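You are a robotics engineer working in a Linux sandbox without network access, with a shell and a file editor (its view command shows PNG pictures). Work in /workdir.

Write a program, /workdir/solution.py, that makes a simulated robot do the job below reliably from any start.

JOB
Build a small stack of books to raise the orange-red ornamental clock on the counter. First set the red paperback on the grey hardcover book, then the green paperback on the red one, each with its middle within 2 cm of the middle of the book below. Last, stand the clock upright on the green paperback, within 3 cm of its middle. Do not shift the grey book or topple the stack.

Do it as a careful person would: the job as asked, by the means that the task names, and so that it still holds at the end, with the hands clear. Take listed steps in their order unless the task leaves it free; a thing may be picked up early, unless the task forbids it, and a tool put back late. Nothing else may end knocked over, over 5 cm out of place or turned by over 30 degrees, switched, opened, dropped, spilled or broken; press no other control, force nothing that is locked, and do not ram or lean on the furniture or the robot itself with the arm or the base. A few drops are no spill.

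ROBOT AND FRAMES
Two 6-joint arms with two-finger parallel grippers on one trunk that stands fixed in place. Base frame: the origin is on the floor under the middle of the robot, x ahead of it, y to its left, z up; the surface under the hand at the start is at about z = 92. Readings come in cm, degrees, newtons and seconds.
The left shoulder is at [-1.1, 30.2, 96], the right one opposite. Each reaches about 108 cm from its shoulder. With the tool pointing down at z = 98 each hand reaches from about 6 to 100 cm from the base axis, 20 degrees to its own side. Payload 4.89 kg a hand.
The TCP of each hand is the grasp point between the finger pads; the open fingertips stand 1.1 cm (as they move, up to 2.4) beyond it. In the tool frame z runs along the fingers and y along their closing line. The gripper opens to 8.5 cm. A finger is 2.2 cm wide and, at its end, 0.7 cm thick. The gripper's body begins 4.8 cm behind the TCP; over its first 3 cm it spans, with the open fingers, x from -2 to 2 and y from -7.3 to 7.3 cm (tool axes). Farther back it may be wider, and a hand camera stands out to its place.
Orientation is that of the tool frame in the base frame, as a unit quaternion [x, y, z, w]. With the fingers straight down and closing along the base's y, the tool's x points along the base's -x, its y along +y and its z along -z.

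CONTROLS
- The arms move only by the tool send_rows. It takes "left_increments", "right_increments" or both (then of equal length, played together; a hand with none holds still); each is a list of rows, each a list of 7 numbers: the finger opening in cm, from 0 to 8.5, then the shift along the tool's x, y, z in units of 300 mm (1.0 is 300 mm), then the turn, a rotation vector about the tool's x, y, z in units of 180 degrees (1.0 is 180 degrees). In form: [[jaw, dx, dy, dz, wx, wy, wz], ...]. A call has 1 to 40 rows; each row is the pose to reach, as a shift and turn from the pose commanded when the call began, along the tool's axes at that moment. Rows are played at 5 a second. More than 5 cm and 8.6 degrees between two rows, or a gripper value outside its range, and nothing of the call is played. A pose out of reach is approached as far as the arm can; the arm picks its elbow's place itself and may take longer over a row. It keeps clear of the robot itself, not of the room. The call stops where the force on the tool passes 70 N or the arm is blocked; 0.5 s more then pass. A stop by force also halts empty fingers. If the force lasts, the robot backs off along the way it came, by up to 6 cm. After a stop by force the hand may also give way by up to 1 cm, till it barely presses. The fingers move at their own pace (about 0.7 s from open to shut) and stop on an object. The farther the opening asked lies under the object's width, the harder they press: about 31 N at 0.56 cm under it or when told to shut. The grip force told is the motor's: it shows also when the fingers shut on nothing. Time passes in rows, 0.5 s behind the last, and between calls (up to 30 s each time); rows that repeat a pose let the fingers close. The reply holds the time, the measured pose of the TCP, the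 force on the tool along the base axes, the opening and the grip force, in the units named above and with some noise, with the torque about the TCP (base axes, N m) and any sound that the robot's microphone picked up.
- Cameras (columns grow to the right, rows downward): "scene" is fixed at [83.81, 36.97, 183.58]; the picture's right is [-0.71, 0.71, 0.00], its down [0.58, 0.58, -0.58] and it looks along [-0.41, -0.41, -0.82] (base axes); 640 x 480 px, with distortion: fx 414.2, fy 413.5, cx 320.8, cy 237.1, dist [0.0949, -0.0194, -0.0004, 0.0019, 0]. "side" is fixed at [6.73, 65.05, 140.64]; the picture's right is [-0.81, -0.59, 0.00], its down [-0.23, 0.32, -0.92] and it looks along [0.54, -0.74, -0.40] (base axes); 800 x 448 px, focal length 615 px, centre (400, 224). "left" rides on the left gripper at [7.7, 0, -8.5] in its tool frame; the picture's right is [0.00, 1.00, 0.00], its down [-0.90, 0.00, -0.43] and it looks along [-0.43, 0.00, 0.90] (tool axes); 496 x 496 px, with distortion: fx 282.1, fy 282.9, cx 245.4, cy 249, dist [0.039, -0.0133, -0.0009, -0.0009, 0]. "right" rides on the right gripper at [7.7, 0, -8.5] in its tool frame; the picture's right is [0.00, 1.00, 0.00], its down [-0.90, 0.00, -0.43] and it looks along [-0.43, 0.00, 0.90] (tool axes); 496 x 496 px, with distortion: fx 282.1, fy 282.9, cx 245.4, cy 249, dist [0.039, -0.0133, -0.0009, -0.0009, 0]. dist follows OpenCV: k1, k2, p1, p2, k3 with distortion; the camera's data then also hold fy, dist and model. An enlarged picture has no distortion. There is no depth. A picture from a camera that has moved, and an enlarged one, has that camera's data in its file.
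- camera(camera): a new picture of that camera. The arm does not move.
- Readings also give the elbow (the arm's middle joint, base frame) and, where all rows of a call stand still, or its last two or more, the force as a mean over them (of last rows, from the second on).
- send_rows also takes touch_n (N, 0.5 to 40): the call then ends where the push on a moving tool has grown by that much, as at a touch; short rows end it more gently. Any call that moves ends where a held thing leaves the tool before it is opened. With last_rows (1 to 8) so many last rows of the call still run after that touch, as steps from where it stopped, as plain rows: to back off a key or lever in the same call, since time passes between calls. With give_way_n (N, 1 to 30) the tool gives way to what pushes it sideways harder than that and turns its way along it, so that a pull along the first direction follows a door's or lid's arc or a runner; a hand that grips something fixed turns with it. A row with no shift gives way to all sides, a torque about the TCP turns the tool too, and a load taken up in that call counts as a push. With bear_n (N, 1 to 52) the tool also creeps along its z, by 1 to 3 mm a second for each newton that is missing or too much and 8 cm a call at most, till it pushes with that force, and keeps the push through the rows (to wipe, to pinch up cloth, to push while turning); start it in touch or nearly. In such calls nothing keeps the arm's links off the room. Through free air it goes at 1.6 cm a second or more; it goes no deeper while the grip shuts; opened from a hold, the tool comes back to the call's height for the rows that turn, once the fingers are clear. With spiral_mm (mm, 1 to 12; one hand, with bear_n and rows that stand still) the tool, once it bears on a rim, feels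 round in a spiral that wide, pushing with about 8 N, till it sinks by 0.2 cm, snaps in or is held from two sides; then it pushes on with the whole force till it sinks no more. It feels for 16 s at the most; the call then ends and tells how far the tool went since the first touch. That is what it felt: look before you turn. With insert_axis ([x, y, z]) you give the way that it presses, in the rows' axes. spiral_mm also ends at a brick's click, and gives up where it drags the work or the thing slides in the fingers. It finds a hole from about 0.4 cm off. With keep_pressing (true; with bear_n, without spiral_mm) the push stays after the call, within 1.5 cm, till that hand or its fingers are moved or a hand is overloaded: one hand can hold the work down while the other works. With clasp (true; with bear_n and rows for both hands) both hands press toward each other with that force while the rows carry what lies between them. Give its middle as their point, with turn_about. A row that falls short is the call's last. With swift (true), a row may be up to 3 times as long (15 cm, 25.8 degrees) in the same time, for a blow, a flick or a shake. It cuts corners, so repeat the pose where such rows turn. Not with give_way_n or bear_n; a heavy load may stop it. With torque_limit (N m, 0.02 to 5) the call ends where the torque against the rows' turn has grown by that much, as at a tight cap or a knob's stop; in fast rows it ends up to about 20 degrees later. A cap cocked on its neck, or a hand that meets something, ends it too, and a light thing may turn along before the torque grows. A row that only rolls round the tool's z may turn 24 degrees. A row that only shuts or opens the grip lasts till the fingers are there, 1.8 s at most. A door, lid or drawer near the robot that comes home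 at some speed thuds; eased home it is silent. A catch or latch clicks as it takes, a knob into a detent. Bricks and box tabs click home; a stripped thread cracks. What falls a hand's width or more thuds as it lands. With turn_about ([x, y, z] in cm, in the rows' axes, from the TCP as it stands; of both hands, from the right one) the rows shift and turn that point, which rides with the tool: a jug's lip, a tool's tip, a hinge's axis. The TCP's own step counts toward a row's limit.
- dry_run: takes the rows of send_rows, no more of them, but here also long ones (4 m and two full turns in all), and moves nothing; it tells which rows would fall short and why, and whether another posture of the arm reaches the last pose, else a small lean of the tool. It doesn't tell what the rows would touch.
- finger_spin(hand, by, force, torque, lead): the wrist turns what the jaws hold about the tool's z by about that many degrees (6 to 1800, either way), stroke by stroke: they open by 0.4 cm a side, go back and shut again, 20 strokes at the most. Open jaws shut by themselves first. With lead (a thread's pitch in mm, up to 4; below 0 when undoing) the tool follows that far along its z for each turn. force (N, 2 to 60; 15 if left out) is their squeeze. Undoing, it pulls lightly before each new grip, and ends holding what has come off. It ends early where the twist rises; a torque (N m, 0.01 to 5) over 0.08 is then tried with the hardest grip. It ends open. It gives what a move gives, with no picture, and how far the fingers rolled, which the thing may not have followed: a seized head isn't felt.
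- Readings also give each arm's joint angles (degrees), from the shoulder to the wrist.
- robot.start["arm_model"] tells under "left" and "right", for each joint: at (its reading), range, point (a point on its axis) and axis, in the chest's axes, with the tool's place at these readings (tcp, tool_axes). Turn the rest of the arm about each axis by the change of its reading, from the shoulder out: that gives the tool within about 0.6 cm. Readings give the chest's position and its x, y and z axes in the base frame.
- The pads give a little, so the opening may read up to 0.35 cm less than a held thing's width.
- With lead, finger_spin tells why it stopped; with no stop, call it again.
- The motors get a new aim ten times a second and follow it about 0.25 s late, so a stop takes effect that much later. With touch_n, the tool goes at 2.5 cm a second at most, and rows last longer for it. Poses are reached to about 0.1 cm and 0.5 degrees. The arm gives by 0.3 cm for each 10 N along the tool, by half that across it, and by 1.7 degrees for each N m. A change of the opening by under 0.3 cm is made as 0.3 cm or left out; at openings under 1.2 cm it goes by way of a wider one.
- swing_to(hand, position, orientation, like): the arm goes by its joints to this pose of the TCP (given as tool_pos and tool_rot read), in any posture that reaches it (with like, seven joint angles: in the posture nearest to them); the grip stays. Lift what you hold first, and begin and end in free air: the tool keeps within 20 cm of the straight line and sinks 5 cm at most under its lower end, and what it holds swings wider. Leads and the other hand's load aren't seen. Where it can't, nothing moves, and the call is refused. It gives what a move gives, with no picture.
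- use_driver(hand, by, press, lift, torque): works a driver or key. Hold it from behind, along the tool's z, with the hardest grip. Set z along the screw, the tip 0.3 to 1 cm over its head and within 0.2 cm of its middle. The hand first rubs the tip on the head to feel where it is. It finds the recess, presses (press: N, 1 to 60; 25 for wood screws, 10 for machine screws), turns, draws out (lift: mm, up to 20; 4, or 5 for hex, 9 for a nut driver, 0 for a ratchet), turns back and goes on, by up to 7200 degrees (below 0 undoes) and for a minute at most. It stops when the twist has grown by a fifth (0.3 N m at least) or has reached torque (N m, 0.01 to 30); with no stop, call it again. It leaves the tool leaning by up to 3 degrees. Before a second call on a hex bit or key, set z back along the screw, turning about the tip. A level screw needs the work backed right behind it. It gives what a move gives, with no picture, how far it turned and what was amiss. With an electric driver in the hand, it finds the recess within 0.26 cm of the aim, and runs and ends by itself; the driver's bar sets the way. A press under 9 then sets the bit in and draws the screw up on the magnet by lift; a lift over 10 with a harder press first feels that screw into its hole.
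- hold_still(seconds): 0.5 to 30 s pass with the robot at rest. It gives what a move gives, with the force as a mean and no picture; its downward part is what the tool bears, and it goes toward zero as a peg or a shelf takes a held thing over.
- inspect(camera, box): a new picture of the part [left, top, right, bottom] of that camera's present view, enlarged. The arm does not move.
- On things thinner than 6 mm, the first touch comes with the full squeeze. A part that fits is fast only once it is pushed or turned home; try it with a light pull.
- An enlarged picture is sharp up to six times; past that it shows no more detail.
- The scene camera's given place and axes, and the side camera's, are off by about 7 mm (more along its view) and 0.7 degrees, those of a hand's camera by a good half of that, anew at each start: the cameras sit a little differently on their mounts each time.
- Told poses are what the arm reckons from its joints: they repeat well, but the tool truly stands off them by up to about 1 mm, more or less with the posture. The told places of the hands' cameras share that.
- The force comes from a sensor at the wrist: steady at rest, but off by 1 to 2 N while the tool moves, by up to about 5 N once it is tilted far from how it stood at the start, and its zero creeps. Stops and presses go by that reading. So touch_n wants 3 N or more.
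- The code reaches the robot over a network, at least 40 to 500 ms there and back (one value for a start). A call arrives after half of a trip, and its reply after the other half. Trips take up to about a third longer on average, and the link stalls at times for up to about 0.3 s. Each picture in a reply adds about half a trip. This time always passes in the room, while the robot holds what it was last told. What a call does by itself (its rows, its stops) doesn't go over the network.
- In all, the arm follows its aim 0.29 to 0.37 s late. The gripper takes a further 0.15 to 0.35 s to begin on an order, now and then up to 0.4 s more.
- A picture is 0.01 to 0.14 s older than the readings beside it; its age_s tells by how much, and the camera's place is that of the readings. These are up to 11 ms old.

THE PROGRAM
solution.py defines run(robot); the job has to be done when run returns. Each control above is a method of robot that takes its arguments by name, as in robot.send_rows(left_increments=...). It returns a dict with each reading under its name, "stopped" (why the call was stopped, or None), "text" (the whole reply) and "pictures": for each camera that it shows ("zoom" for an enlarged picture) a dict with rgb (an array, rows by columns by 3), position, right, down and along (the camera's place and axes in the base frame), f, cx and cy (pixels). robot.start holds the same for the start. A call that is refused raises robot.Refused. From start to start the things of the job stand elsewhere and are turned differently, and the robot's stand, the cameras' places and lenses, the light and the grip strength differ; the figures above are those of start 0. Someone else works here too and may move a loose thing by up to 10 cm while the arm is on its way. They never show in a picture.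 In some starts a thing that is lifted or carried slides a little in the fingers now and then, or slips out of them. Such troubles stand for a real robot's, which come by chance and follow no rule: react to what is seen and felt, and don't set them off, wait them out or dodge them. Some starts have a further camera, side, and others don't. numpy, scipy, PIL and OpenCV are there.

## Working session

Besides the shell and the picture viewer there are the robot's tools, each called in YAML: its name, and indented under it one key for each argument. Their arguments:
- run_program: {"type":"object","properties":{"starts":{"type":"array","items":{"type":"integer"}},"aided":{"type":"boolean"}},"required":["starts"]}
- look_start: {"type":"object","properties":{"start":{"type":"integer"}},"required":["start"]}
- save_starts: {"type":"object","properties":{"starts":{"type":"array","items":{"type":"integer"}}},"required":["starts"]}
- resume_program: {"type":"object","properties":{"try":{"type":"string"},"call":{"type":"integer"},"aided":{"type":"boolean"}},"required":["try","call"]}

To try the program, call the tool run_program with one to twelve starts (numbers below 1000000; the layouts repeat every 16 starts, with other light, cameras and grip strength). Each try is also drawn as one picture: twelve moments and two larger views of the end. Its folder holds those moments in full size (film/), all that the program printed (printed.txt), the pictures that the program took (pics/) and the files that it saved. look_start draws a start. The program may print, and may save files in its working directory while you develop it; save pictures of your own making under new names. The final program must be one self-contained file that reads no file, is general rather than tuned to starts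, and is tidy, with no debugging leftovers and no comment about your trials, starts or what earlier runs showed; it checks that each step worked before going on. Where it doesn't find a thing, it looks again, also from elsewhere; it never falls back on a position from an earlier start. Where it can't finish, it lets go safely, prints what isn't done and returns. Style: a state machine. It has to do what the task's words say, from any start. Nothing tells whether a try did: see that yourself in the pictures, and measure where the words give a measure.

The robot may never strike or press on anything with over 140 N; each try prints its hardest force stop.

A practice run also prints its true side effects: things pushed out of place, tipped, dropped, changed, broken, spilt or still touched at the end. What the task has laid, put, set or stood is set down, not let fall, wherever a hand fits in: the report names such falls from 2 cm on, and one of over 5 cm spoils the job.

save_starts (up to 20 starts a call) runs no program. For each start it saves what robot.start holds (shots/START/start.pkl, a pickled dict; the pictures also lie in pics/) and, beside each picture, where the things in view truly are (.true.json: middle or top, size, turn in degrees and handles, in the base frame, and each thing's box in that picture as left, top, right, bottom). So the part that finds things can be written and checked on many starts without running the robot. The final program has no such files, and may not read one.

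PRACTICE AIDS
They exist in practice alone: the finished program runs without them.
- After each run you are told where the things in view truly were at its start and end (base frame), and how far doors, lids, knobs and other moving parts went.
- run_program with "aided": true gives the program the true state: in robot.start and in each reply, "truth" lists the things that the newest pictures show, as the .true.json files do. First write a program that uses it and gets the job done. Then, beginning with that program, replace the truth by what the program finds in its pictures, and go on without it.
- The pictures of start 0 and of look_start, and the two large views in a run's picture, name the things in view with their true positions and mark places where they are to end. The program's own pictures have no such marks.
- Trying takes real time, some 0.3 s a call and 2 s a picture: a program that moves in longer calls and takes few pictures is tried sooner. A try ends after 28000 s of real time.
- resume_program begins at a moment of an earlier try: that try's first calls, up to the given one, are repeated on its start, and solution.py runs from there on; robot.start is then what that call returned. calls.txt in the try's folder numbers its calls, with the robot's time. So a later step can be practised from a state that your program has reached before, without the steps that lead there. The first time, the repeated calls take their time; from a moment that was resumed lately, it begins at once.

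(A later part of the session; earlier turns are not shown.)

```bash
cd /workdir/dev; sed -n 75,142p p3_vision.py; cat p4*.py p5*.py
```

```text
          "grey": book_shape((23.5, 16.0, 3.2), None)}


# -------------------------------------------------------------------------------------- seeing

class View:
    """One picture with its camera, its colour maps and the robot's body as it stood."""

    def __init__(self, picture, on_hand, balls):
        self.place = np.array(picture["position"], float)
        self.axes = np.column_stack([picture["right"], picture["down"], picture["along"]])
        self.focal = np.array([picture["f"], picture.get("fy", picture["f"])], float)
        self.centre = np.array([picture["cx"], picture["cy"]], float)
        self.dist = np.array(picture.get("dist", np.zeros(5)), float)
        self.error = (0.35, 0.006) if on_hand else (0.8, 0.014)
        centres, radii = balls
        outside = np.linalg.norm(centres - self.place, axis=1) > radii + 0.3
        self.balls, self.radii = centres[outside] - self.place, radii[outside]
        rgb = cv2.GaussianBlur(np.asarray(picture["rgb"], np.float32)[..., :3], (0, 0), 0.8)
        self.size = np.array(rgb.shape[1::-1])
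        log = np.log(rgb + 8)
        cast = (log - log[..., 1:2])[::4, ::4]
        neutral = (np.abs(cast).max(-1) < 0.2) & (rgb[::4, ::4, 1] > 70)
        if neutral.any():
            log -= np.median(cast[neutral], 0)
        red, green, blue = cv2.split(log)
        self.tones = cv2.merge([green, 1.5 * (red - green), 1.5 * (blue - green)])
        warmth = red - np.maximum(green, blue) - 0.1
        self.tints = {"orange": np.clip(warmth / 0.45, 0, 1),
                      "red": np.clip((warmth - 1.5 * np.maximum(green - blue - 0.2, 0)) / 0.45, 0, 1),
                      "green": np.clip((np.minimum(green - red, 2 * (green - blue)) - 0.08) / 0.3, 0, 1)}
        chroma = np.abs(np.exp(red) - np.exp(green)) + 1
        share = 1.1 * chroma / cv2.dilate(chroma, np.ones((7, 7)))
        self.tints = {name: np.minimum(tint, share) for name, tint in self.tints.items()}

    def project(self, points):
        local = (points - self.place) @ self.axes
        flat = np.clip(local[..., :2] / np.maximum(local[..., 2:], 0.1), -1.6, 1.6)
        x, y = flat[..., 0], flat[..., 1]
        k1, k2, p1, p2, k3 = self.dist
        r = x * x + y * y
        scale = 1 + r * (k1 + r * (k2 + r * k3))
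        bent = np.stack([x * scale + 2 * p1 * x * y + p2 * (r + 2 * x * x),
                         y * scale + p1 * (r + 2 * y * y) + 2 * p2 * x * y], -1)
        return bent * self.focal + self.centre

    def ray(self, pixel):
        matrix = np.array([[self.focal[0], 0, self.centre[0]], [0, self.focal[1], self.centre[1]], [0, 0, 1]])
        x, y = cv2.undistortPoints(np.array([[pixel]], float), matrix, self.dist)[0, 0]
        return unit(self.axes @ [x, y, 1])

    def scale(self, point):
        """Pixels to the cm at a point."""
        return self.focal[0] / max((point - self.place) @ self.axes[:, 2], 5.0)

    def doubt(self, point):
        """How far, in cm at a point, the camera's mounting may put it off."""
        return math.hypot(self.error[0], self.error[1] * np.linalg.norm(point - self.place))

    def sees(self, points, others):
        """Which points are in the picture and hidden neither by the robot nor by the other things."""
        pixels = self.project(points)
        rays = points - self.place
        seen = np.all((pixels > 3) & (pixels < self.size - 4), -1) & (rays @ self.axes[:, 2] > 2)
        length = np.linalg.norm(rays, axis=1, keepdims=True)
        along = (rays / length) @ self.balls.T
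        miss = np.sum(self.balls ** 2, 1) - along ** 2
        seen &= ~np.any((along > 0) & (along < length + 0.5) & (miss < (self.radii + 0.35) ** 2), 1)


# --------------------------------------------------------------------------------------- scene

def slant(frame):
    """How far a thing is from resting squarely on one of its faces."""
    return math.degrees(math.acos(min(1.0, np.abs(frame[2, :3]).max())))


def squared(name, frame, floor):
    """The nearest pose in which a thing rests squarely on a top at the height floor."""
    index = np.abs(frame[2, :3]).argmax()
    upward = frame[:3, index] * np.sign(frame[2, index])
    rotation = turn(np.cross(upward, UP), angle(upward, UP)) @ frame[:3, :3]
    return pose(level(frame[:3, 3]) + (floor + SHAPES[name].half[index]) * UP, rotation)


def lies_flat(frame):
    return abs(frame[2, 2]) > cos(5)


class Scene:
    """Where the things are, as far as the pictures tell."""

    SURE, FOUND = 0.75, 0.52

    def __init__(self):
        self.frames, self.doubts, self.last = {}, {}, {}

    def others(self, *names):
        return {other: frame for other, frame in self.frames.items() if other not in names}

    def missing(self):
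        return [name for name in SHAPES if name not in self.frames]

    def awry(self, name):
        """Whether a thing leans, or lies lower than the counter."""
        return slant(self.frames[name]) > 5 or SHAPES[name].bottom(self.frames[name]) < COUNTER - 2

    def ground(self, points):
        """The height of the top under some points: the counter's, but lower round a thing that lies lower."""
        heights = np.full(points.shape[:-1], COUNTER)
        for name, frame in self.frames.items():
            bottom = SHAPES[name].bottom(frame)
            if bottom < COUNTER - 2:
                heights[np.linalg.norm(level(points - frame[:3, 3]), axis=-1) < 35] = bottom
        return heights

    def covers(self, upper, lower):
        """Whether one thing is, at least in part, over another."""
        points = to_base(self.frames[upper], 0.9 * SHAPES[upper].points)
        frame = self.frames[lower]
        sunk = level(points) + frame[2, 3] * UP
        return bool(np.any((SHAPES[lower].distance(frame, sunk) < 0)
                           & (points[:, 2] > SHAPES[lower].top(frame) - 0.5))) and lies_flat(frame)

    def loads(self, name):
        return [other for other in self.others(name) if self.covers(other, name)]

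    def offset(self, name, below):
        """How far a thing's middle is from that of the book it rests on; inf if it does not."""
        if name not in self.frames or below not in self.frames:
            return math.inf
        frame, under = self.frames[name], self.frames[below]
        right_way_up = frame[2, 0] > cos(5) if name == "clock" else lies_flat(frame)
        if not (right_way_up and lies_flat(under)
                and abs(SHAPES[name].bottom(frame) - SHAPES[below].top(under)) < 1):
            return math.inf
        return float(np.linalg.norm(level(frame[:3, 3] - under[:3, 3])))

    def put(self, name, frame, doubt=10.0):
        """Note where a thing should be after the robot has handled it."""
        self.frames[name], self.last[name], self.doubts[name] = frame, frame, doubt

    def check_held(self, name, frame, grip, views):
        """Find a held thing where the hands should have it, or else where it may have slid to."""
        self.put(name, frame, 0.6)
        others = self.others(name)
        pivot = np.mean([tool[:3, 3] for tool in grip.at(frame).values()], 0)
        joint = pose(pivot, frame[:3, :3] @ axes(grip.across, np.ones(3)))
        fit = Fit(name, frame, views, others, 2.5, Fit.HELD, joint)
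        if fit.quality < self.SURE:
            guesses = [moved(turned(frame, turn(joint[:3, 2], spin), pivot), joint[:3, :2] @ shift)
                       for spin in (0, 30, -30) for shift in itertools.product(range(-4, 5, 2), repeat=2)]
            slid = max((Fit(name, guess, views, others, 2.0, Fit.LOOSE, joint) for guess in guesses),
                       key=lambda fit: fit.merit)
            fit = slid if slid.merit > fit.merit + 0.08 else fit
        if fit.quality > self.FOUND:
            self._accept(name, fit)

    def update(self, views, held=None):
        """Follow each thing from where it was, from the top down, and search for those that are missing."""
        for name in sorted(self.others(held), key=lambda name: -self.frames[name][2, 3]):
            self._follow(name, views, held)
        while self._find(views, held) or self._find(views, held, LOWER_TOPS):
            pass

    def _find(self, views, held, floors=None):
        """Take the missing things that show beyond doubt, or else the likeliest; tells whether there were any."""
        found, missing = {}, self.missing()
        for name in missing:
            fit = self._search(name, views, floors or self._floors(name, held))
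            if fit and fit.quality > self.SURE and fit.score > 100:
                self._accept(name, fit)
            elif fit and fit.score > 40:
                found[name] = fit
        found = {name: fit for name, fit in found.items() if self._possible(name, fit.frame)}
        if found:
            self._accept(*max(found.items(), key=lambda item: item[1].merit))
        return self.missing() != missing

    def _follow(self, name, views, held):
        """Keep a thing where it was unless the pictures clearly favour another place.

        A book without a tint shows too faintly for that; while it is bare, its best fit counts.
        """
        frame, loads, others = self.frames[name], self.loads(name), self.others(name)
        fit = Fit(name, frame, views, others, 2.0, Fit.RESTING if slant(frame) < 1 else Fit.FREE)
        jumped = self.doubts[name] < 1.2 < apart(fit.frame, frame)[0]
        if jumped:
            fit = Fit(name, frame, views, others, 2.0, Fit.STILL)
        faint = not SHAPES[name].tint
        if jumped or fit.quality < self.SURE or bool(loads) != faint or self.awry(name):
            lower = SHAPES[name].bottom(frame) < COUNTER - 2
            rival = self._search(name, views, LOWER_TOPS if lower else self._floors(name, held))
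            lead, gain = (12, 0.01) if faint and not loads else (20, 0.12)
            if (rival and rival.score > max(fit.score, 0) + lead
                    and (rival.quality > fit.quality + gain or rival.score > 2 * fit.score + 30)):
                fit, jumped = rival, False
                if apart(rival.frame, frame)[0] > 1.5:
                    self.doubts[name] = 10.0
        if fit.quality > self.FOUND and fit.seen > 20:
            if not jumped:
                self._accept(name, fit)
        elif fit.score < -20 and not loads:
            del self.frames[name]

    def _accept(self, name, fit):
        """Take a fit; where it agrees with the pose so far, weigh the two by their doubts."""
        frame, doubt = fit.frame, fit.doubt
        if name in self.frames:
            distance, rotation = apart(self.frames[name], frame)
            if distance < 2.5 * math.hypot(doubt, self.doubts[name]) and rotation < 4 + 5 * doubt:
                share = round(20 * self.doubts[name] ** 3 / (self.doubts[name] ** 3 + doubt ** 3))
                frame = between(self.frames[name], frame, 20)[share - 1] if share else self.frames[name]
                doubt = min(doubt, self.doubts[name])
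        self.put(name, frame, doubt)

    def _floors(self, name, held):
        return [COUNTER] + [SHAPES[other].top(frame) for other, frame in self.others(name).items()
                            if other not in (held, "clock") and name != "grey" and lies_flat(frame)]

    def _possible(self, name, frame):
        """Whether a thing can be there: not inside another, and not in the air."""
        shape = SHAPES[name]
        points = to_base(frame, np.concatenate([shape.points, 0.6 * shape.points, 0.2 * shape.points]))
        gap = min((SHAPES[key].distance(other, points).min() for key, other in self.others(name).items()),
                  default=math.inf)
        return gap > -1.2 and (shape.bottom(frame) < COUNTER + 1.5 or gap < 1.5)

    def _guesses(self, name, views, floors):
        """Where a thing may be: as the pictures suggest, or a little off its last place, any way up."""
        guess, reach = (tinted_guesses, 3.0) if SHAPES[name].tint else (plain_guesses, 1.2)
        last = self.last.get(name)
        for floor in floors:
            for frame in guess(name, views, self.others(name), floor):
                if last is None or apart(frame, last)[0] < 30:
                    yield frame, reach
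        if last is not None and lies_flat(last):
            flips = [np.eye(3)] + [turn(axis, 180) for axis in np.eye(3) if SHAPES[name].tint]
            for flip, x, y in itertools.product(flips, (0, 3, -3), (0, 3, -3)):
                yield last @ pose([x, y, 0], flip), 1.6

    def _search(self, name, views, floors):
        """The best fit of a thing that rests or leans on a top at one of these heights, or None."""
        def rank(fit):
            return fit.score - 0.1 * apart(fit.frame, self.last.get(name, fit.frame))[1]

        others = self.others(name)
        fits = [Fit(name, frame, views, others, reach) for frame, reach in self._guesses(name, views, floors)]
        best = max((fit for fit in fits if self._possible(name, fit.frame)), key=rank, default=None)
        fits.sort(key=lambda fit: -fit.merit)
        for start in [] if name == "grey" or (best and best.quality > self.SURE) else fits[:4]:
            fit = Fit(name, start.frame, views, others, 3.0, Fit.FREE)
            bottom, lead = SHAPES[name].bottom(fit.frame), 25
            if slant(fit.frame) < 6:
                floor = bottom if max(floors) < COUNTER else min(floors, key=lambda floor: abs(floor - bottom))
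                fit, lead = Fit(name, squared(name, fit.frame, floor), views, others, 1.5), 0
            else:
                tilted = (Fit(name, fit.frame @ pose(np.zeros(3), turn(axis, 18)), views, others, 2.0, Fit.FREE)
                          for axis in (AHEAD, -AHEAD, LEFT, -LEFT))
                fit = max([fit, *tilted], key=rank)
            if self._possible(name, fit.frame) and (not best or rank(fit) > rank(best) + lead):
                best = fit
        return best if best and best.quality > self.FOUND else None


# --------------------------------------------------------------------------------------- robot

class Setback(Exception):
    """A step did not go as planned."""


class Body:
    """The robot: its newest readings, its moves and its pictures."""

    def __init__(self, robot):
        self.robot, self.reading = robot, robot.start
        self.arms = {hand: Arm(hand, robot.start) for hand in HANDS}
        self.cameras = list(robot.start["pictures"])
        self.jaws = dict.fromkeys(HANDS, OPEN)

    def tool(self, hand):
        rotation = Rotation.from_quat(self.reading[f"{hand}_tool_rot"]).as_matrix()
        return pose(self.reading[f"{hand}_tool_pos"], rotation)

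    def joints(self, hand):
        return np.array(self.reading[f"{hand}_joint angles"])[Arm.TURNING]

    def width(self, hand):
        return self.reading[f"{hand}_grip_width"]

    def force(self, hand):
        return np.array(self.reading[f"{hand}_force"])

    def balls(self, hand):
        centres, radii = self.arms[hand].balls(self.joints(hand), self.width(hand))
        gripper = to_base(self.tool(hand), Arm.gripper(self.width(hand))[:, :3])
        return np.concatenate([gripper, centres[0, len(gripper):]]), radii

    def views(self, pictures):
        balls = [np.concatenate(part) for part in zip(*map(self.balls, HANDS))]
        return [View(picture, camera in HANDS, balls) for camera, picture in pictures.items()]

    def look(self):
        return self.views({camera: self.robot.camera(camera=camera)["pictures"][camera] for camera in self.cameras})

    def play(self, paths, **options):
        """Move the hands along paths of equal length; gives why they stopped early, or None."""
        for first in range(0, max(map(len, paths.values())), 40):
            rows = {}
            for hand, path in paths.items():
                steps = np.linalg.inv(self.tool(hand)) @ np.asarray(path[first:first + 40])
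                rows[f"{hand}_increments"] = np.column_stack([
                    np.full(len(steps), self.jaws[hand]), steps[:, :3, 3] / 30,
                    Rotation.from_matrix(steps[:, :3, :3]).as_rotvec() / math.pi]).tolist()
            self.reading = self.robot.send_rows(**rows, **options)
            if self.reading["stopped"]:
                return self.reading["stopped"]
        return None

    def move(self, goals, step=2.0, **options):
        """Move the hands together along straight lines."""
        return self.play(lines({hand: self.tool(hand) for hand in goals}, goals, step), **options)

    def set_jaws(self, hand, opening):
        self.jaws[hand] = opening
        self.play({hand: [self.tool(hand)] * 3})

    def shortfall(self, goals):
        return max(apart(self.tool(hand), goal)[0] for hand, goal in goals.items())


class Room:
    """Ways for the arms that keep clear of the counter, the things and each other."""

    def __init__(self, body, scene):
        self.body, self.scene = body, scene

    def joints(self, paths):
        return {hand: self.body.arms[hand].joints(path) for hand, path in paths.items()}

    def gaps(self, paths, opening, spared=(), held=None, sag=0.0, alone=False):
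        """For each row of some paths of joint angles, the least gap to the things and the idle arm.

        It is -inf where a pose is out of reach or the arms would meet the counter or themselves.
        The spared things may be touched; held has the poses of the first one while it is carried,
        and it needs room to slide down by sag.
        """
        arms, things = self.body.arms, self.scene.others(*spared)
        moving, fine = [], True
        for hand, joints in paths.items():
            centres, radii = arms[hand].balls(np.nan_to_num(joints), opening)
            heights = centres[..., 2] - radii - self.scene.ground(centres)
            fine = (fine & ~np.isnan(joints[:, 0]) & (heights[:, :Arm.UPPER].min(1) > 0.2)
                    & (ball_gaps((centres[:, :Arm.WRIST], radii[:Arm.WRIST]),
                                 (centres[:, Arm.FORE:], radii[Arm.FORE:])) > 1))
            moving.append((centres, radii))
        if len(moving) == 2:
            fine &= ball_gaps(*moving) > 1.5
        gaps = [np.full(len(fine), 10.0)]
        if held is not None:
            points = np.einsum("nij,bj->nbi", held[:, :3, :3], SHAPES[spared[0]].shell) + held[:, None, :3, 3]
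            moving += [(points - drop * UP, np.zeros(points.shape[1])) for drop in {0.0, sag}]
            gaps.append(points[..., 2].min(1) - COUNTER)
        for centres, radii in moving:
            gaps += [(SHAPES[name].distance(frame, centres) - radii).min(1) for name, frame in things.items()]
            for hand in HANDS:
                if hand not in paths and not alone:
                    idle, sizes = self.body.balls(hand)
                    gaps.append(ball_gaps((centres, radii), (idle[None], sizes)) - 1)
        return np.where(fine, np.min(gaps, 0), -math.inf)

    def strain(self, paths, opening, spared):
        """A cost for working along paths: tight gaps, awkward joints, reaching past or round the things."""
        joints = {hand: self.body.arms[hand].follow(path) for hand, path in paths.items()}
        if any(angles is None for angles in joints.values()):
            return math.inf
        gap = self.gaps(joints, opening, spared, alone=True).min()
        if gap < 0.45:
            return math.inf
        farthest = max(to_base(frame, SHAPES[name].corners)[:, 0].max() for name, frame in self.scene.frames.items())
        cost = 12 * max(0.0, 2.5 - gap)
        for hand, angles in joints.items():
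            arm = self.body.arms[hand]
            centres, radii = arm.balls(angles, opening)
            cost += 2 * max(0.0, (centres[..., 0] + radii).max() - farthest)
            cost += max(0.0, (-arm.side * centres[..., 1]).max() - 15)
            cost += 0.6 * max(0.0, 35 - angles[:, 2].min()) + 0.4 * max(0.0, np.abs(angles[:, 4] - 90).max() - 45)
        return cost

    def swing(self, starts, goals):
        """The largest turn of a joint between two sets of tool poses."""
        turns = [np.diff(self.body.arms[hand].joints([starts[hand], goal]), axis=0) for hand, goal in goals.items()]
        return np.nan_to_num(np.abs(turns), nan=360).max()

    def free_way(self, hand, goal, opening):
        """The cheapest safe path of an empty hand to a pose, or None."""
        arm, here = self.body.arms[hand], self.body.tool(hand)
        ends = np.array([self.body.joints(hand), arm.joints(goal)[0]])
        if np.isnan(ends).any():
            return None
        inward = [unit(level(arm.base - end[:3, 3])) for end in (here, goal)]
        best, way = math.inf, None
        for rise, pull in ((0, 0), (5, 0), (10, 0), (8, 10), (18, 0), (16, 16), (26, 12)):
            raised = [arm.joints(moved(end, rise * UP + pull * back))[0] for end, back in zip((here, goal), inward)]
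            for stops in ([raised[:1], raised[1:], raised] if rise else [[]]):
                joints = np.array([ends[0], *stops, ends[1]])
                if np.isnan(joints).any():
                    continue
                joints = np.concatenate([ends[:1]] + [np.linspace(a, b, 2 + int(np.abs(b - a).max() / 4))[1:]
                                                      for a, b in zip(joints, joints[1:])])
                gaps = self.gaps({hand: joints}, max(opening, self.body.width(hand)))
                cost = len(joints) + 3 * np.sum(np.maximum(4 - gaps[1:], 0) ** 2)
                if gaps[1:].min() > max(-1.0, min(1.0, gaps[0] - 0.3)) and cost < best:
                    best, way = cost, line([here, *arm.poses(joints)[1:-1], goal], 4, 7.5)
        return way

    def carrying_way(self, name, grip, start, goal, alone=False):
        """The poses of a low, clear path for a held thing, or None."""
        direct = line([start, goal], 1.5, 4)
        aside = unit(np.cross(UP, goal[:3, 3] - start[:3, 3]))
        rises, best, way = np.arange(0.0, 26.0), math.inf, None
        for detour in (0, 10, -10, 20, -20):
            middle = moved(direct[len(direct) // 2], detour * aside)
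            poses = np.concatenate([[start], line([start, middle, goal], 1.5, 4) if detour else direct])
            grid = np.tile(poses, (len(rises), 1, 1))
            grid[:, 2, 3] += np.repeat(rises, len(poses))
            gaps = self.gaps(self.joints(grip.at(grid)), grip.width, [name], grid, grip.SAG, alone)
            gaps = gaps.reshape(len(rises), -1)
            if not np.all(np.any(gaps > CARRY_GAP, 0)):
                continue
            index = np.arange(len(poses))
            needed = rises[np.argmax(gaps > CARRY_GAP, 0)]
            rise = np.max(needed - 1.5 * np.maximum(np.abs(index[:, None] - index) - 1, 0), 1)
            poses[:, 2, 3] += rise
            path = np.concatenate([[start], poses, [goal]])
            cost = len(path) + 2 * rise.max()
            if cost < best and all(self.body.arms[hand].follow(tools) is not None for hand, tools in grip.at(path).items()):
                best, way = cost, path
            if best < len(direct) + 20:
                break
        return way

    def sliding_way(self, name, goal):
        """The poses of a book that slides straight to goal, or None if it would push something."""
        poses = np.concatenate([[self.scene.frames[name]], line([self.scene.frames[name], goal], 0.5, 2)])
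        points = np.einsum("nij,bj->nbi", poses[:, :3, :3], SHAPES[name].shell) + poses[:, None, :3, 3]
        gaps = np.array([SHAPES[other].distance(frame, points).min(1) for other, frame in self.scene.others(name).items()])
        return poses if np.all(gaps > np.minimum(gaps[:, :1] - 0.2, 1.0)) else None

    def lookout(self, hand, target, offset, course):
        """The handiest tool pose whose camera looks at a target from about that offset, or None.

        It keeps clear of the other arm along its course.
        """
        poses = np.array([camera_pose(target + turn(UP, swing) @ offset, target, roll)
                          for swing in (0, 20, -20) for roll in range(90, 271, 30)])
        joints = self.body.arms[hand].joints(poses)
        costs = (np.abs(joints - self.body.joints(hand)).max(1) + np.abs(joints[:, 4] - 90)
                 + np.repeat([0, 60, 60], len(poses) // 3))
        costs[self.gaps({hand: joints}, OPEN, alone=True) < 4] = math.inf
        for other, angles in self.joints(course).items():
            centres, radii = self.body.arms[other].balls(np.nan_to_num(angles), OPEN)
            swept = centres.reshape(1, -1, 3), np.tile(radii, len(centres))
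            costs[ball_gaps(self.body.arms[hand].balls(np.nan_to_num(joints), OPEN), swept) < 5] = math.inf
        return poses[costs.argmin()] if np.isfinite(costs).any() else None
```

```bash
cd /workdir/dev; cat p6*.py
```

```text
# --------------------------------------------------------------------------------------- grips

class Grip:
    """How a thing is held; tools has the pose of each holding hand in the thing's frame."""

    def __init__(self, tools, across, width, opening, cost):
        self.tools, self.across, self.width, self.opening, self.cost = tools, across, width, opening, cost

    def at(self, frames):
        return {hand: frames @ tool for hand, tool in self.tools.items()}

    def stations(self, frame):
        """The hands' poses from hovering to being ready to close."""
        return [self.hover(frame), self.ready(frame)]

    def taken(self, frame):
        """Where a thing that is at frame will be once the grip has closed."""
        return frame

    def thing(self, body):
        """Where the held thing is, going by the hands."""
        frames = np.array([body.tool(hand) @ np.linalg.inv(tool) for hand, tool in self.tools.items()])
        return pose(frames[:, :3, 3].mean(0), Rotation.from_matrix(frames[:, :3, :3]).mean().as_matrix())

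    def note(self, body, frame):
        """Take it that the held thing is at frame now."""
        self.tools = {hand: np.linalg.inv(frame) @ body.tool(hand) for hand in self.tools}


class Pinch(Grip):
    """One hand has the thing between its fingers."""

    STEP, SWING, ROWS, SAG = 1.5, 4.0, 40, 2.5

    def ready(self, frame):
        return self.at(frame)

    def hover(self, frame):
        return {hand: moved(tool, -9 * tool[:3, 2]) for hand, tool in self.at(frame).items()}

    def close(self, body, frame):
        for hand in self.tools:
            body.set_jaws(hand, 0.0)
            self.note(body, moved(frame, frame[:3, :3] @ self.across * (to_frame(frame, body.tool(hand)[:3, 3]) @ self.across)))

    def holds(self, body):
        return all(-2 < body.width(hand) - self.width < 1 for hand in self.tools)

    def play(self, body, frames, **options):
        return body.play(self.at(frames), **options)

    def open(self, body):
        for hand in self.tools:
            body.set_jaws(hand, self.opening)


class Scoop(Pinch):
    """A pinch on a leaning book: one finger hooks under an edge and tips the book up between the two."""

    SLOPE, DEPTH, STANDOFF = 52.0, 2.2, 2.1

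    def __init__(self, hand, tool, half, outward, upward, lift, cost):
        """outward and upward are in the book's frame; lift is the way out of its place."""
        super().__init__({hand: tool}, UP, 2 * half[2], OPEN, cost)
        self.hand, self.outward, self.upward, self.lift = hand, outward, upward, lift
        tipping = turn(np.cross(outward, upward), self.SLOPE)
        hook = (OPEN * cos(self.SLOPE) - self.width) / sin(self.SLOPE)
        square = moved(tool, (self.DEPTH + fingertip(OPEN) - hook) * outward + (OPEN - self.width) / 2 * upward)
        self.hooked = turned(square, tipping, half * (outward - upward))
        self.tipped = turned(np.eye(4), tipping, -half * outward)
        self.rise = np.abs(outward) @ half

    def _hook(self, frame, outward, upward):
        """The hand's pose, off that in which one finger is under the edge and the other on the cover."""
        return {self.hand: frame @ moved(self.hooked, outward * self.outward + upward * self.upward)}

    def ready(self, frame):
        return self._hook(frame, self.STANDOFF, 1.5)

    def hover(self, frame):
        return self.stations(frame)[0]

    def stations(self, frame):
        before = self._hook(frame, self.STANDOFF, 5.0)
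        return [{self.hand: moved(before[self.hand], self.lift)}, before, self.ready(frame)]

    def taken(self, frame):
        return moved(frame @ self.tipped, self.lift)

    def close(self, body, frame):
        """Feel for the cover, wedge the edge, tip the book up, take it deeper where it stands and lift it out."""
        normal = frame[:3, :3] @ self.upward
        if not body.move(self._hook(frame, self.STANDOFF, -2.2), 0.2, touch_n=4):
            raise Setback("the finger did not find the cover of the leaning book")
        error = body.tool(self.hand)[:3, 3] - self._hook(frame, 0, -0.1)[self.hand][:3, 3]
        frame = moved(frame, (error @ normal) * normal)
        self._pass(body, [self._hook(frame, *shift) for shift in ((self.STANDOFF, 0.25), (0.1, 0.15), (-0.6, 0.5))])
        body.set_jaws(self.hand, 0.0)
        self._pass(body, [{self.hand: moved(body.tool(self.hand), self.rise * normal)}])
        for depth, touch, opening in ((3.5, 5, self.width + 0.8), (2.2, 8, 0.0)):
            body.move({self.hand: body.tool(self.hand) @ pose(depth * UP, np.eye(3))}, 0.25, touch_n=touch)
            body.set_jaws(self.hand, opening)
        if self.holds(body):
            self._pass(body, [{self.hand: moved(body.tool(self.hand), 4 * UP)}, self.at(self.taken(frame))], 1.2)

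    def _pass(self, body, stations, step=0.4):
        path = line([body.tool(self.hand)] + [station[self.hand] for station in stations], step)
        stopped = body.play({self.hand: path})
        if stopped:
            raise Setback(f"tipping a book up was stopped: {stopped}")


class Clasp(Grip):
    """Both hands press their fingertips on opposite edges; across points to the left hand."""

    STEP, SWING, ROWS, SAG = 0.5, 1.2, 16, 0.0
    SQUEEZE, GIVE = 26.0, 0.019

    def __init__(self, tools, across, cost):
        super().__init__(tools, across, OPEN, OPEN, cost)
        self.zero = dict.fromkeys(HANDS, np.zeros(3))

    def _spread(self, tools, frames, distance):
        result = {hand: np.array(poses) for hand, poses in tools.items()}
        for hand, sign in zip(HANDS, (1, -1)):
            result[hand][..., :3, 3] += sign * distance * frames[..., :3, :3] @ self.across
        return result

    def _squeeze(self, body):
        across = self.thing(body)[:3, :3] @ self.across
        left, right = (body.force(hand) - self.zero[hand] for hand in HANDS)
        return (left - right) @ across / 2

    def ready(self, frame):
        return self._spread(self.at(frame), frame, 1.2)

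    def hover(self, frame):
        return {hand: moved(tool, 7 * UP) for hand, tool in self.ready(frame).items()}

    def close(self, body, frame):
        body.play({hand: [body.tool(hand)] * 3 for hand in HANDS})
        self.zero = {hand: body.force(hand) for hand in HANDS}
        body.move(self._spread({hand: body.tool(hand) for hand in HANDS}, frame, -1.4), 0.25)
        for _ in range(3):
            if self._squeeze(body) > self.SQUEEZE - 4:
                break
            self.note(body, frame)
            self.play(body, np.array([frame] * 3))
        self.note(body, frame)

    def holds(self, body):
        return self._squeeze(body) > 8

    def play(self, body, frames, **options):
        slack = self.GIVE * (self.SQUEEZE - self._squeeze(body))
        return body.play(self._spread(self.at(frames), frames, -slack), **options)

    def open(self, body):
        body.move(self._spread({hand: body.tool(hand) for hand in HANDS}, self.thing(body), 1.6), 0.25)


class Press(Grip):
    """One hand's fingertips bear on the cover of a lying book, to slide it."""

    FORCE = 18.0

    def ready(self, frame):
        return {hand: moved(tool, 0.7 * UP) for hand, tool in self.at(frame).items()}

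    def hover(self, frame):
        return {hand: moved(tool, 7 * UP) for hand, tool in self.at(frame).items()}

    def slide(self, body, frames):
        """Feel down to the cover and take the book through frames; tells whether that went through."""
        body.move({hand: moved(tool, -1.2 * UP) for hand, tool in self.at(frames[0]).items()}, 0.25, touch_n=4)
        self.note(body, frames[0])
        return not body.play(self.at(np.concatenate([frames[[0] * 4], frames])), bear_n=self.FORCE)


def presses(name, frame):
    upward = UP * np.sign(frame[2, 2])
    for hand, along, lean in itertools.product(HANDS, (AHEAD, -AHEAD, LEFT, -LEFT), (0, 20, -20, 35, -35)):
        rotation = axes(turn(along, lean) @ -upward, along)
        tool = pose(upward * (SHAPES[name].half[2] + 1.1 * (cos(lean) + abs(sin(lean)))), rotation)
        yield Press({hand: tool}, UP, OPEN, OPEN, 0.5 * abs(lean) + 10 * abs(along[1]))


def pinches(name, frame):
    """Grips by the thickness on the edge that is uppermost."""
    half = SHAPES[name].half
    depth, shifts, dislike = (4.2, (0,), 0.4) if name == "clock" else (3.6, (0, 2.5, -2.5), 1.0)
    for outward in (AHEAD, -AHEAD, LEFT, -LEFT):
        if frame[2, :3] @ outward < 0.6:
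            continue
        for hand, lean, flip, shift, play in itertools.product(HANDS, (0, 12, -12, 24, -24, 36, -36, 48, -48),
                                                               (1, -1), shifts, (3.0, 1.8)):
            place = outward * (np.abs(outward) @ half - depth + 2 * abs(sin(lean))) + shift * np.cross(UP, outward)
            tool = pose(place, axes(turn(UP, lean) @ -outward, flip * UP))
            cost = dislike * abs(lean) + 5 * abs(shift) + 7 * (3 - play)
            yield Pinch({hand: tool}, UP, 2 * half[2], 2 * half[2] + play, cost)


def scoops(name, frame):
    """Grips on the edges of a leaning book.

    Off the counter there may be clutter: the hand then comes from the robot's side and lifts the book high.
    """
    half, upward = SHAPES[name].half, UP * np.sign(frame[2, 2])
    if name == "clock" or not 0.7 < abs(frame[2, 2]) < cos(12):
        return
    bottom = SHAPES[name].bottom(frame)
    rise, dislike = (18, 0.8) if bottom < COUNTER - 2 else (4, 0.0)
    for hand, outward, lean, flip, shift, retreat in itertools.product(
            HANDS, (AHEAD, -AHEAD, LEFT, -LEFT), (0, 10, -10, 20, -20), (1, -1), range(-4, 5), (0.1, 0.35, 0.6)):
        place = outward * (np.abs(outward) @ half - Scoop.DEPTH) + shift * np.cross(UP, outward)
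        tool = pose(place, axes(turn(UP, lean) @ -outward, flip * UP))
        back = frame[:3, :3] @ (upward * sin(Scoop.SLOPE) - tool[:3, 2] * cos(Scoop.SLOPE))
        room = to_base(frame, place - half[2] * upward)[2] - bottom
        cost = (10 + 0.4 * abs(lean) + 4 * abs(shift) + 20 * retreat + 25 * max(0.0, 3.8 - room)
                + dislike * angle(frame[:3, :3] @ outward, -level(frame[:3, 3])))
        yield Scoop(hand, tool, half, outward, upward, rise * (UP + retreat * unit(level(back))), cost)


def clasps(name, frame):
    """Two-handed grips on opposite edges of a book that lies or leans."""
    half, upward = SHAPES[name].half, UP * np.sign(frame[2, 2])
    if name == "clock" or abs(frame[2, 2]) < 0.6:
        return
    for across, tilts in itertools.product((AHEAD, -AHEAD, LEFT, -LEFT), itertools.product((30, 20, 10, 40), repeat=2)):
        tools = {}
        for hand, outward, tilt in zip(HANDS, (across, -across), tilts):
            z = -upward * cos(tilt) - outward * sin(tilt)
            rotation = axes(z, np.cross(outward, z))
            corner = outward * (np.abs(across) @ half) + upward * (max(0.45 + 2.2 * sin(tilt), 1.3) - half[2])
            tools[hand] = pose(corner - rotation @ [1.1, 0, 1.1], rotation)
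        yield Clasp(tools, across, 0.4 * sum(abs(tilt - 26) for tilt in tilts) + 15 * (1 - frame[1, :3] @ across))


class Placing:
    """Setting a held thing down squarely at goal; landing is its pose as it touches down."""

    def __init__(self, name, grip, goal):
        self.name, self.grip, self.goal = name, grip, goal
        self.landing, self.opening = goal, grip.opening

    def above(self):
        return moved(self.landing, (CARRY_GAP + self.grip.SAG + 0.5) * UP)

    def tool_paths(self):
        return lines(self.grip.at(self.goal), self.grip.hover(self.goal))

    def release(self, body):
        self.grip.open(body)
        return body.move(self.grip.hover(self.grip.thing(body)) if isinstance(self.grip, Pinch)
                         else {hand: moved(body.tool(hand), 7 * UP) for hand in HANDS}, 1.5)


class Laying(Placing):
    """Laying down a pinched book: its far edge lands first, then the near one rides the lower finger down."""

    SLOPE, OPENING, CREEP = 35.0, 6.0, 0.8

    def __init__(self, name, grip, goal):
        super().__init__(name, grip, goal)
        (self.hand, tool), half = next(iter(grip.tools.items())), SHAPES[name].half
        index = np.abs(tool[:2, 2]).argmax()
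        self.length = 2 * half[index]
        self.ahead = goal[:3, index] * np.sign(tool[index, 2])
        self.hinge = goal[:3, 3] + self.ahead * (half[index] - self.CREEP) - half[2] * UP
        self.axis = np.cross(UP, self.ahead)
        self.landing, self.opening = turned(moved(goal, -self.CREEP * self.ahead), turn(self.axis, self.SLOPE), self.hinge), self.OPENING

    def _lowering(self, start):
        """Tool poses that take the near edge down, the finger drawing out from under it in time."""
        def slope(degrees):
            return self.ahead * cos(degrees) - UP * sin(degrees)

        rise = turn(self.axis, -90) @ slope(self.SLOPE)
        under = start[:3, 3] + fingertip(self.OPENING) * start[:3, 2] - self.OPENING / 2 * rise
        inside = (under - self.hinge) @ slope(self.SLOPE) + self.length
        poses = [start]
        for height in np.linspace(self.length * sin(self.SLOPE - 8), 0.85, 12):
            edge = self.hinge - self.length * slope(math.degrees(math.asin(height / self.length)))
            tilt = self.SLOPE + min(len(poses), 5)
            tip = edge + min(inside, height - 0.55) * slope(tilt) + ((under - self.hinge) @ self.axis) * self.axis
            poses.append(turned(moved(start, tip - under), turn(self.axis, tilt - self.SLOPE), tip))
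        clear = moved(poses[-1], -2 * slope(self.SLOPE + 5))
        return poses + [clear], moved(clear, 7 * UP - 2 * self.ahead)

    def tool_paths(self):
        poses, away = self._lowering(self.grip.at(self.landing)[self.hand])
        return {self.hand: np.array(poses + [away])}

    def release(self, body):
        start = body.tool(self.hand)
        body.set_jaws(self.hand, self.OPENING)
        poses, away = self._lowering(start)
        return (body.play({self.hand: line(poses, 0.4)}, touch_n=12)
                or body.move({self.hand: away}, 1.5))


def placing(name, grip, goal):
    return (Laying if isinstance(grip, Pinch) and lies_flat(goal) else Placing)(name, grip, goal)


def goal_pose(name, under, top, heading, spin, flip):
    """A thing's pose on a top, over the middle of under, spun against the end of it that points along heading."""
    length = turn(UP, spin) @ unit(level(under[:3, 0])) * math.copysign(1, under[:3, 0] @ heading)
    half = SHAPES[name].half
    if name == "clock":
        return pose(level(under[:3, 3]) + (top + half[0]) * UP, axes(np.cross(UP, length), length))
    return pose(level(under[:3, 3]) + (top + half[2]) * UP, axes(flip * UP, flip * np.cross(UP, length)))
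```

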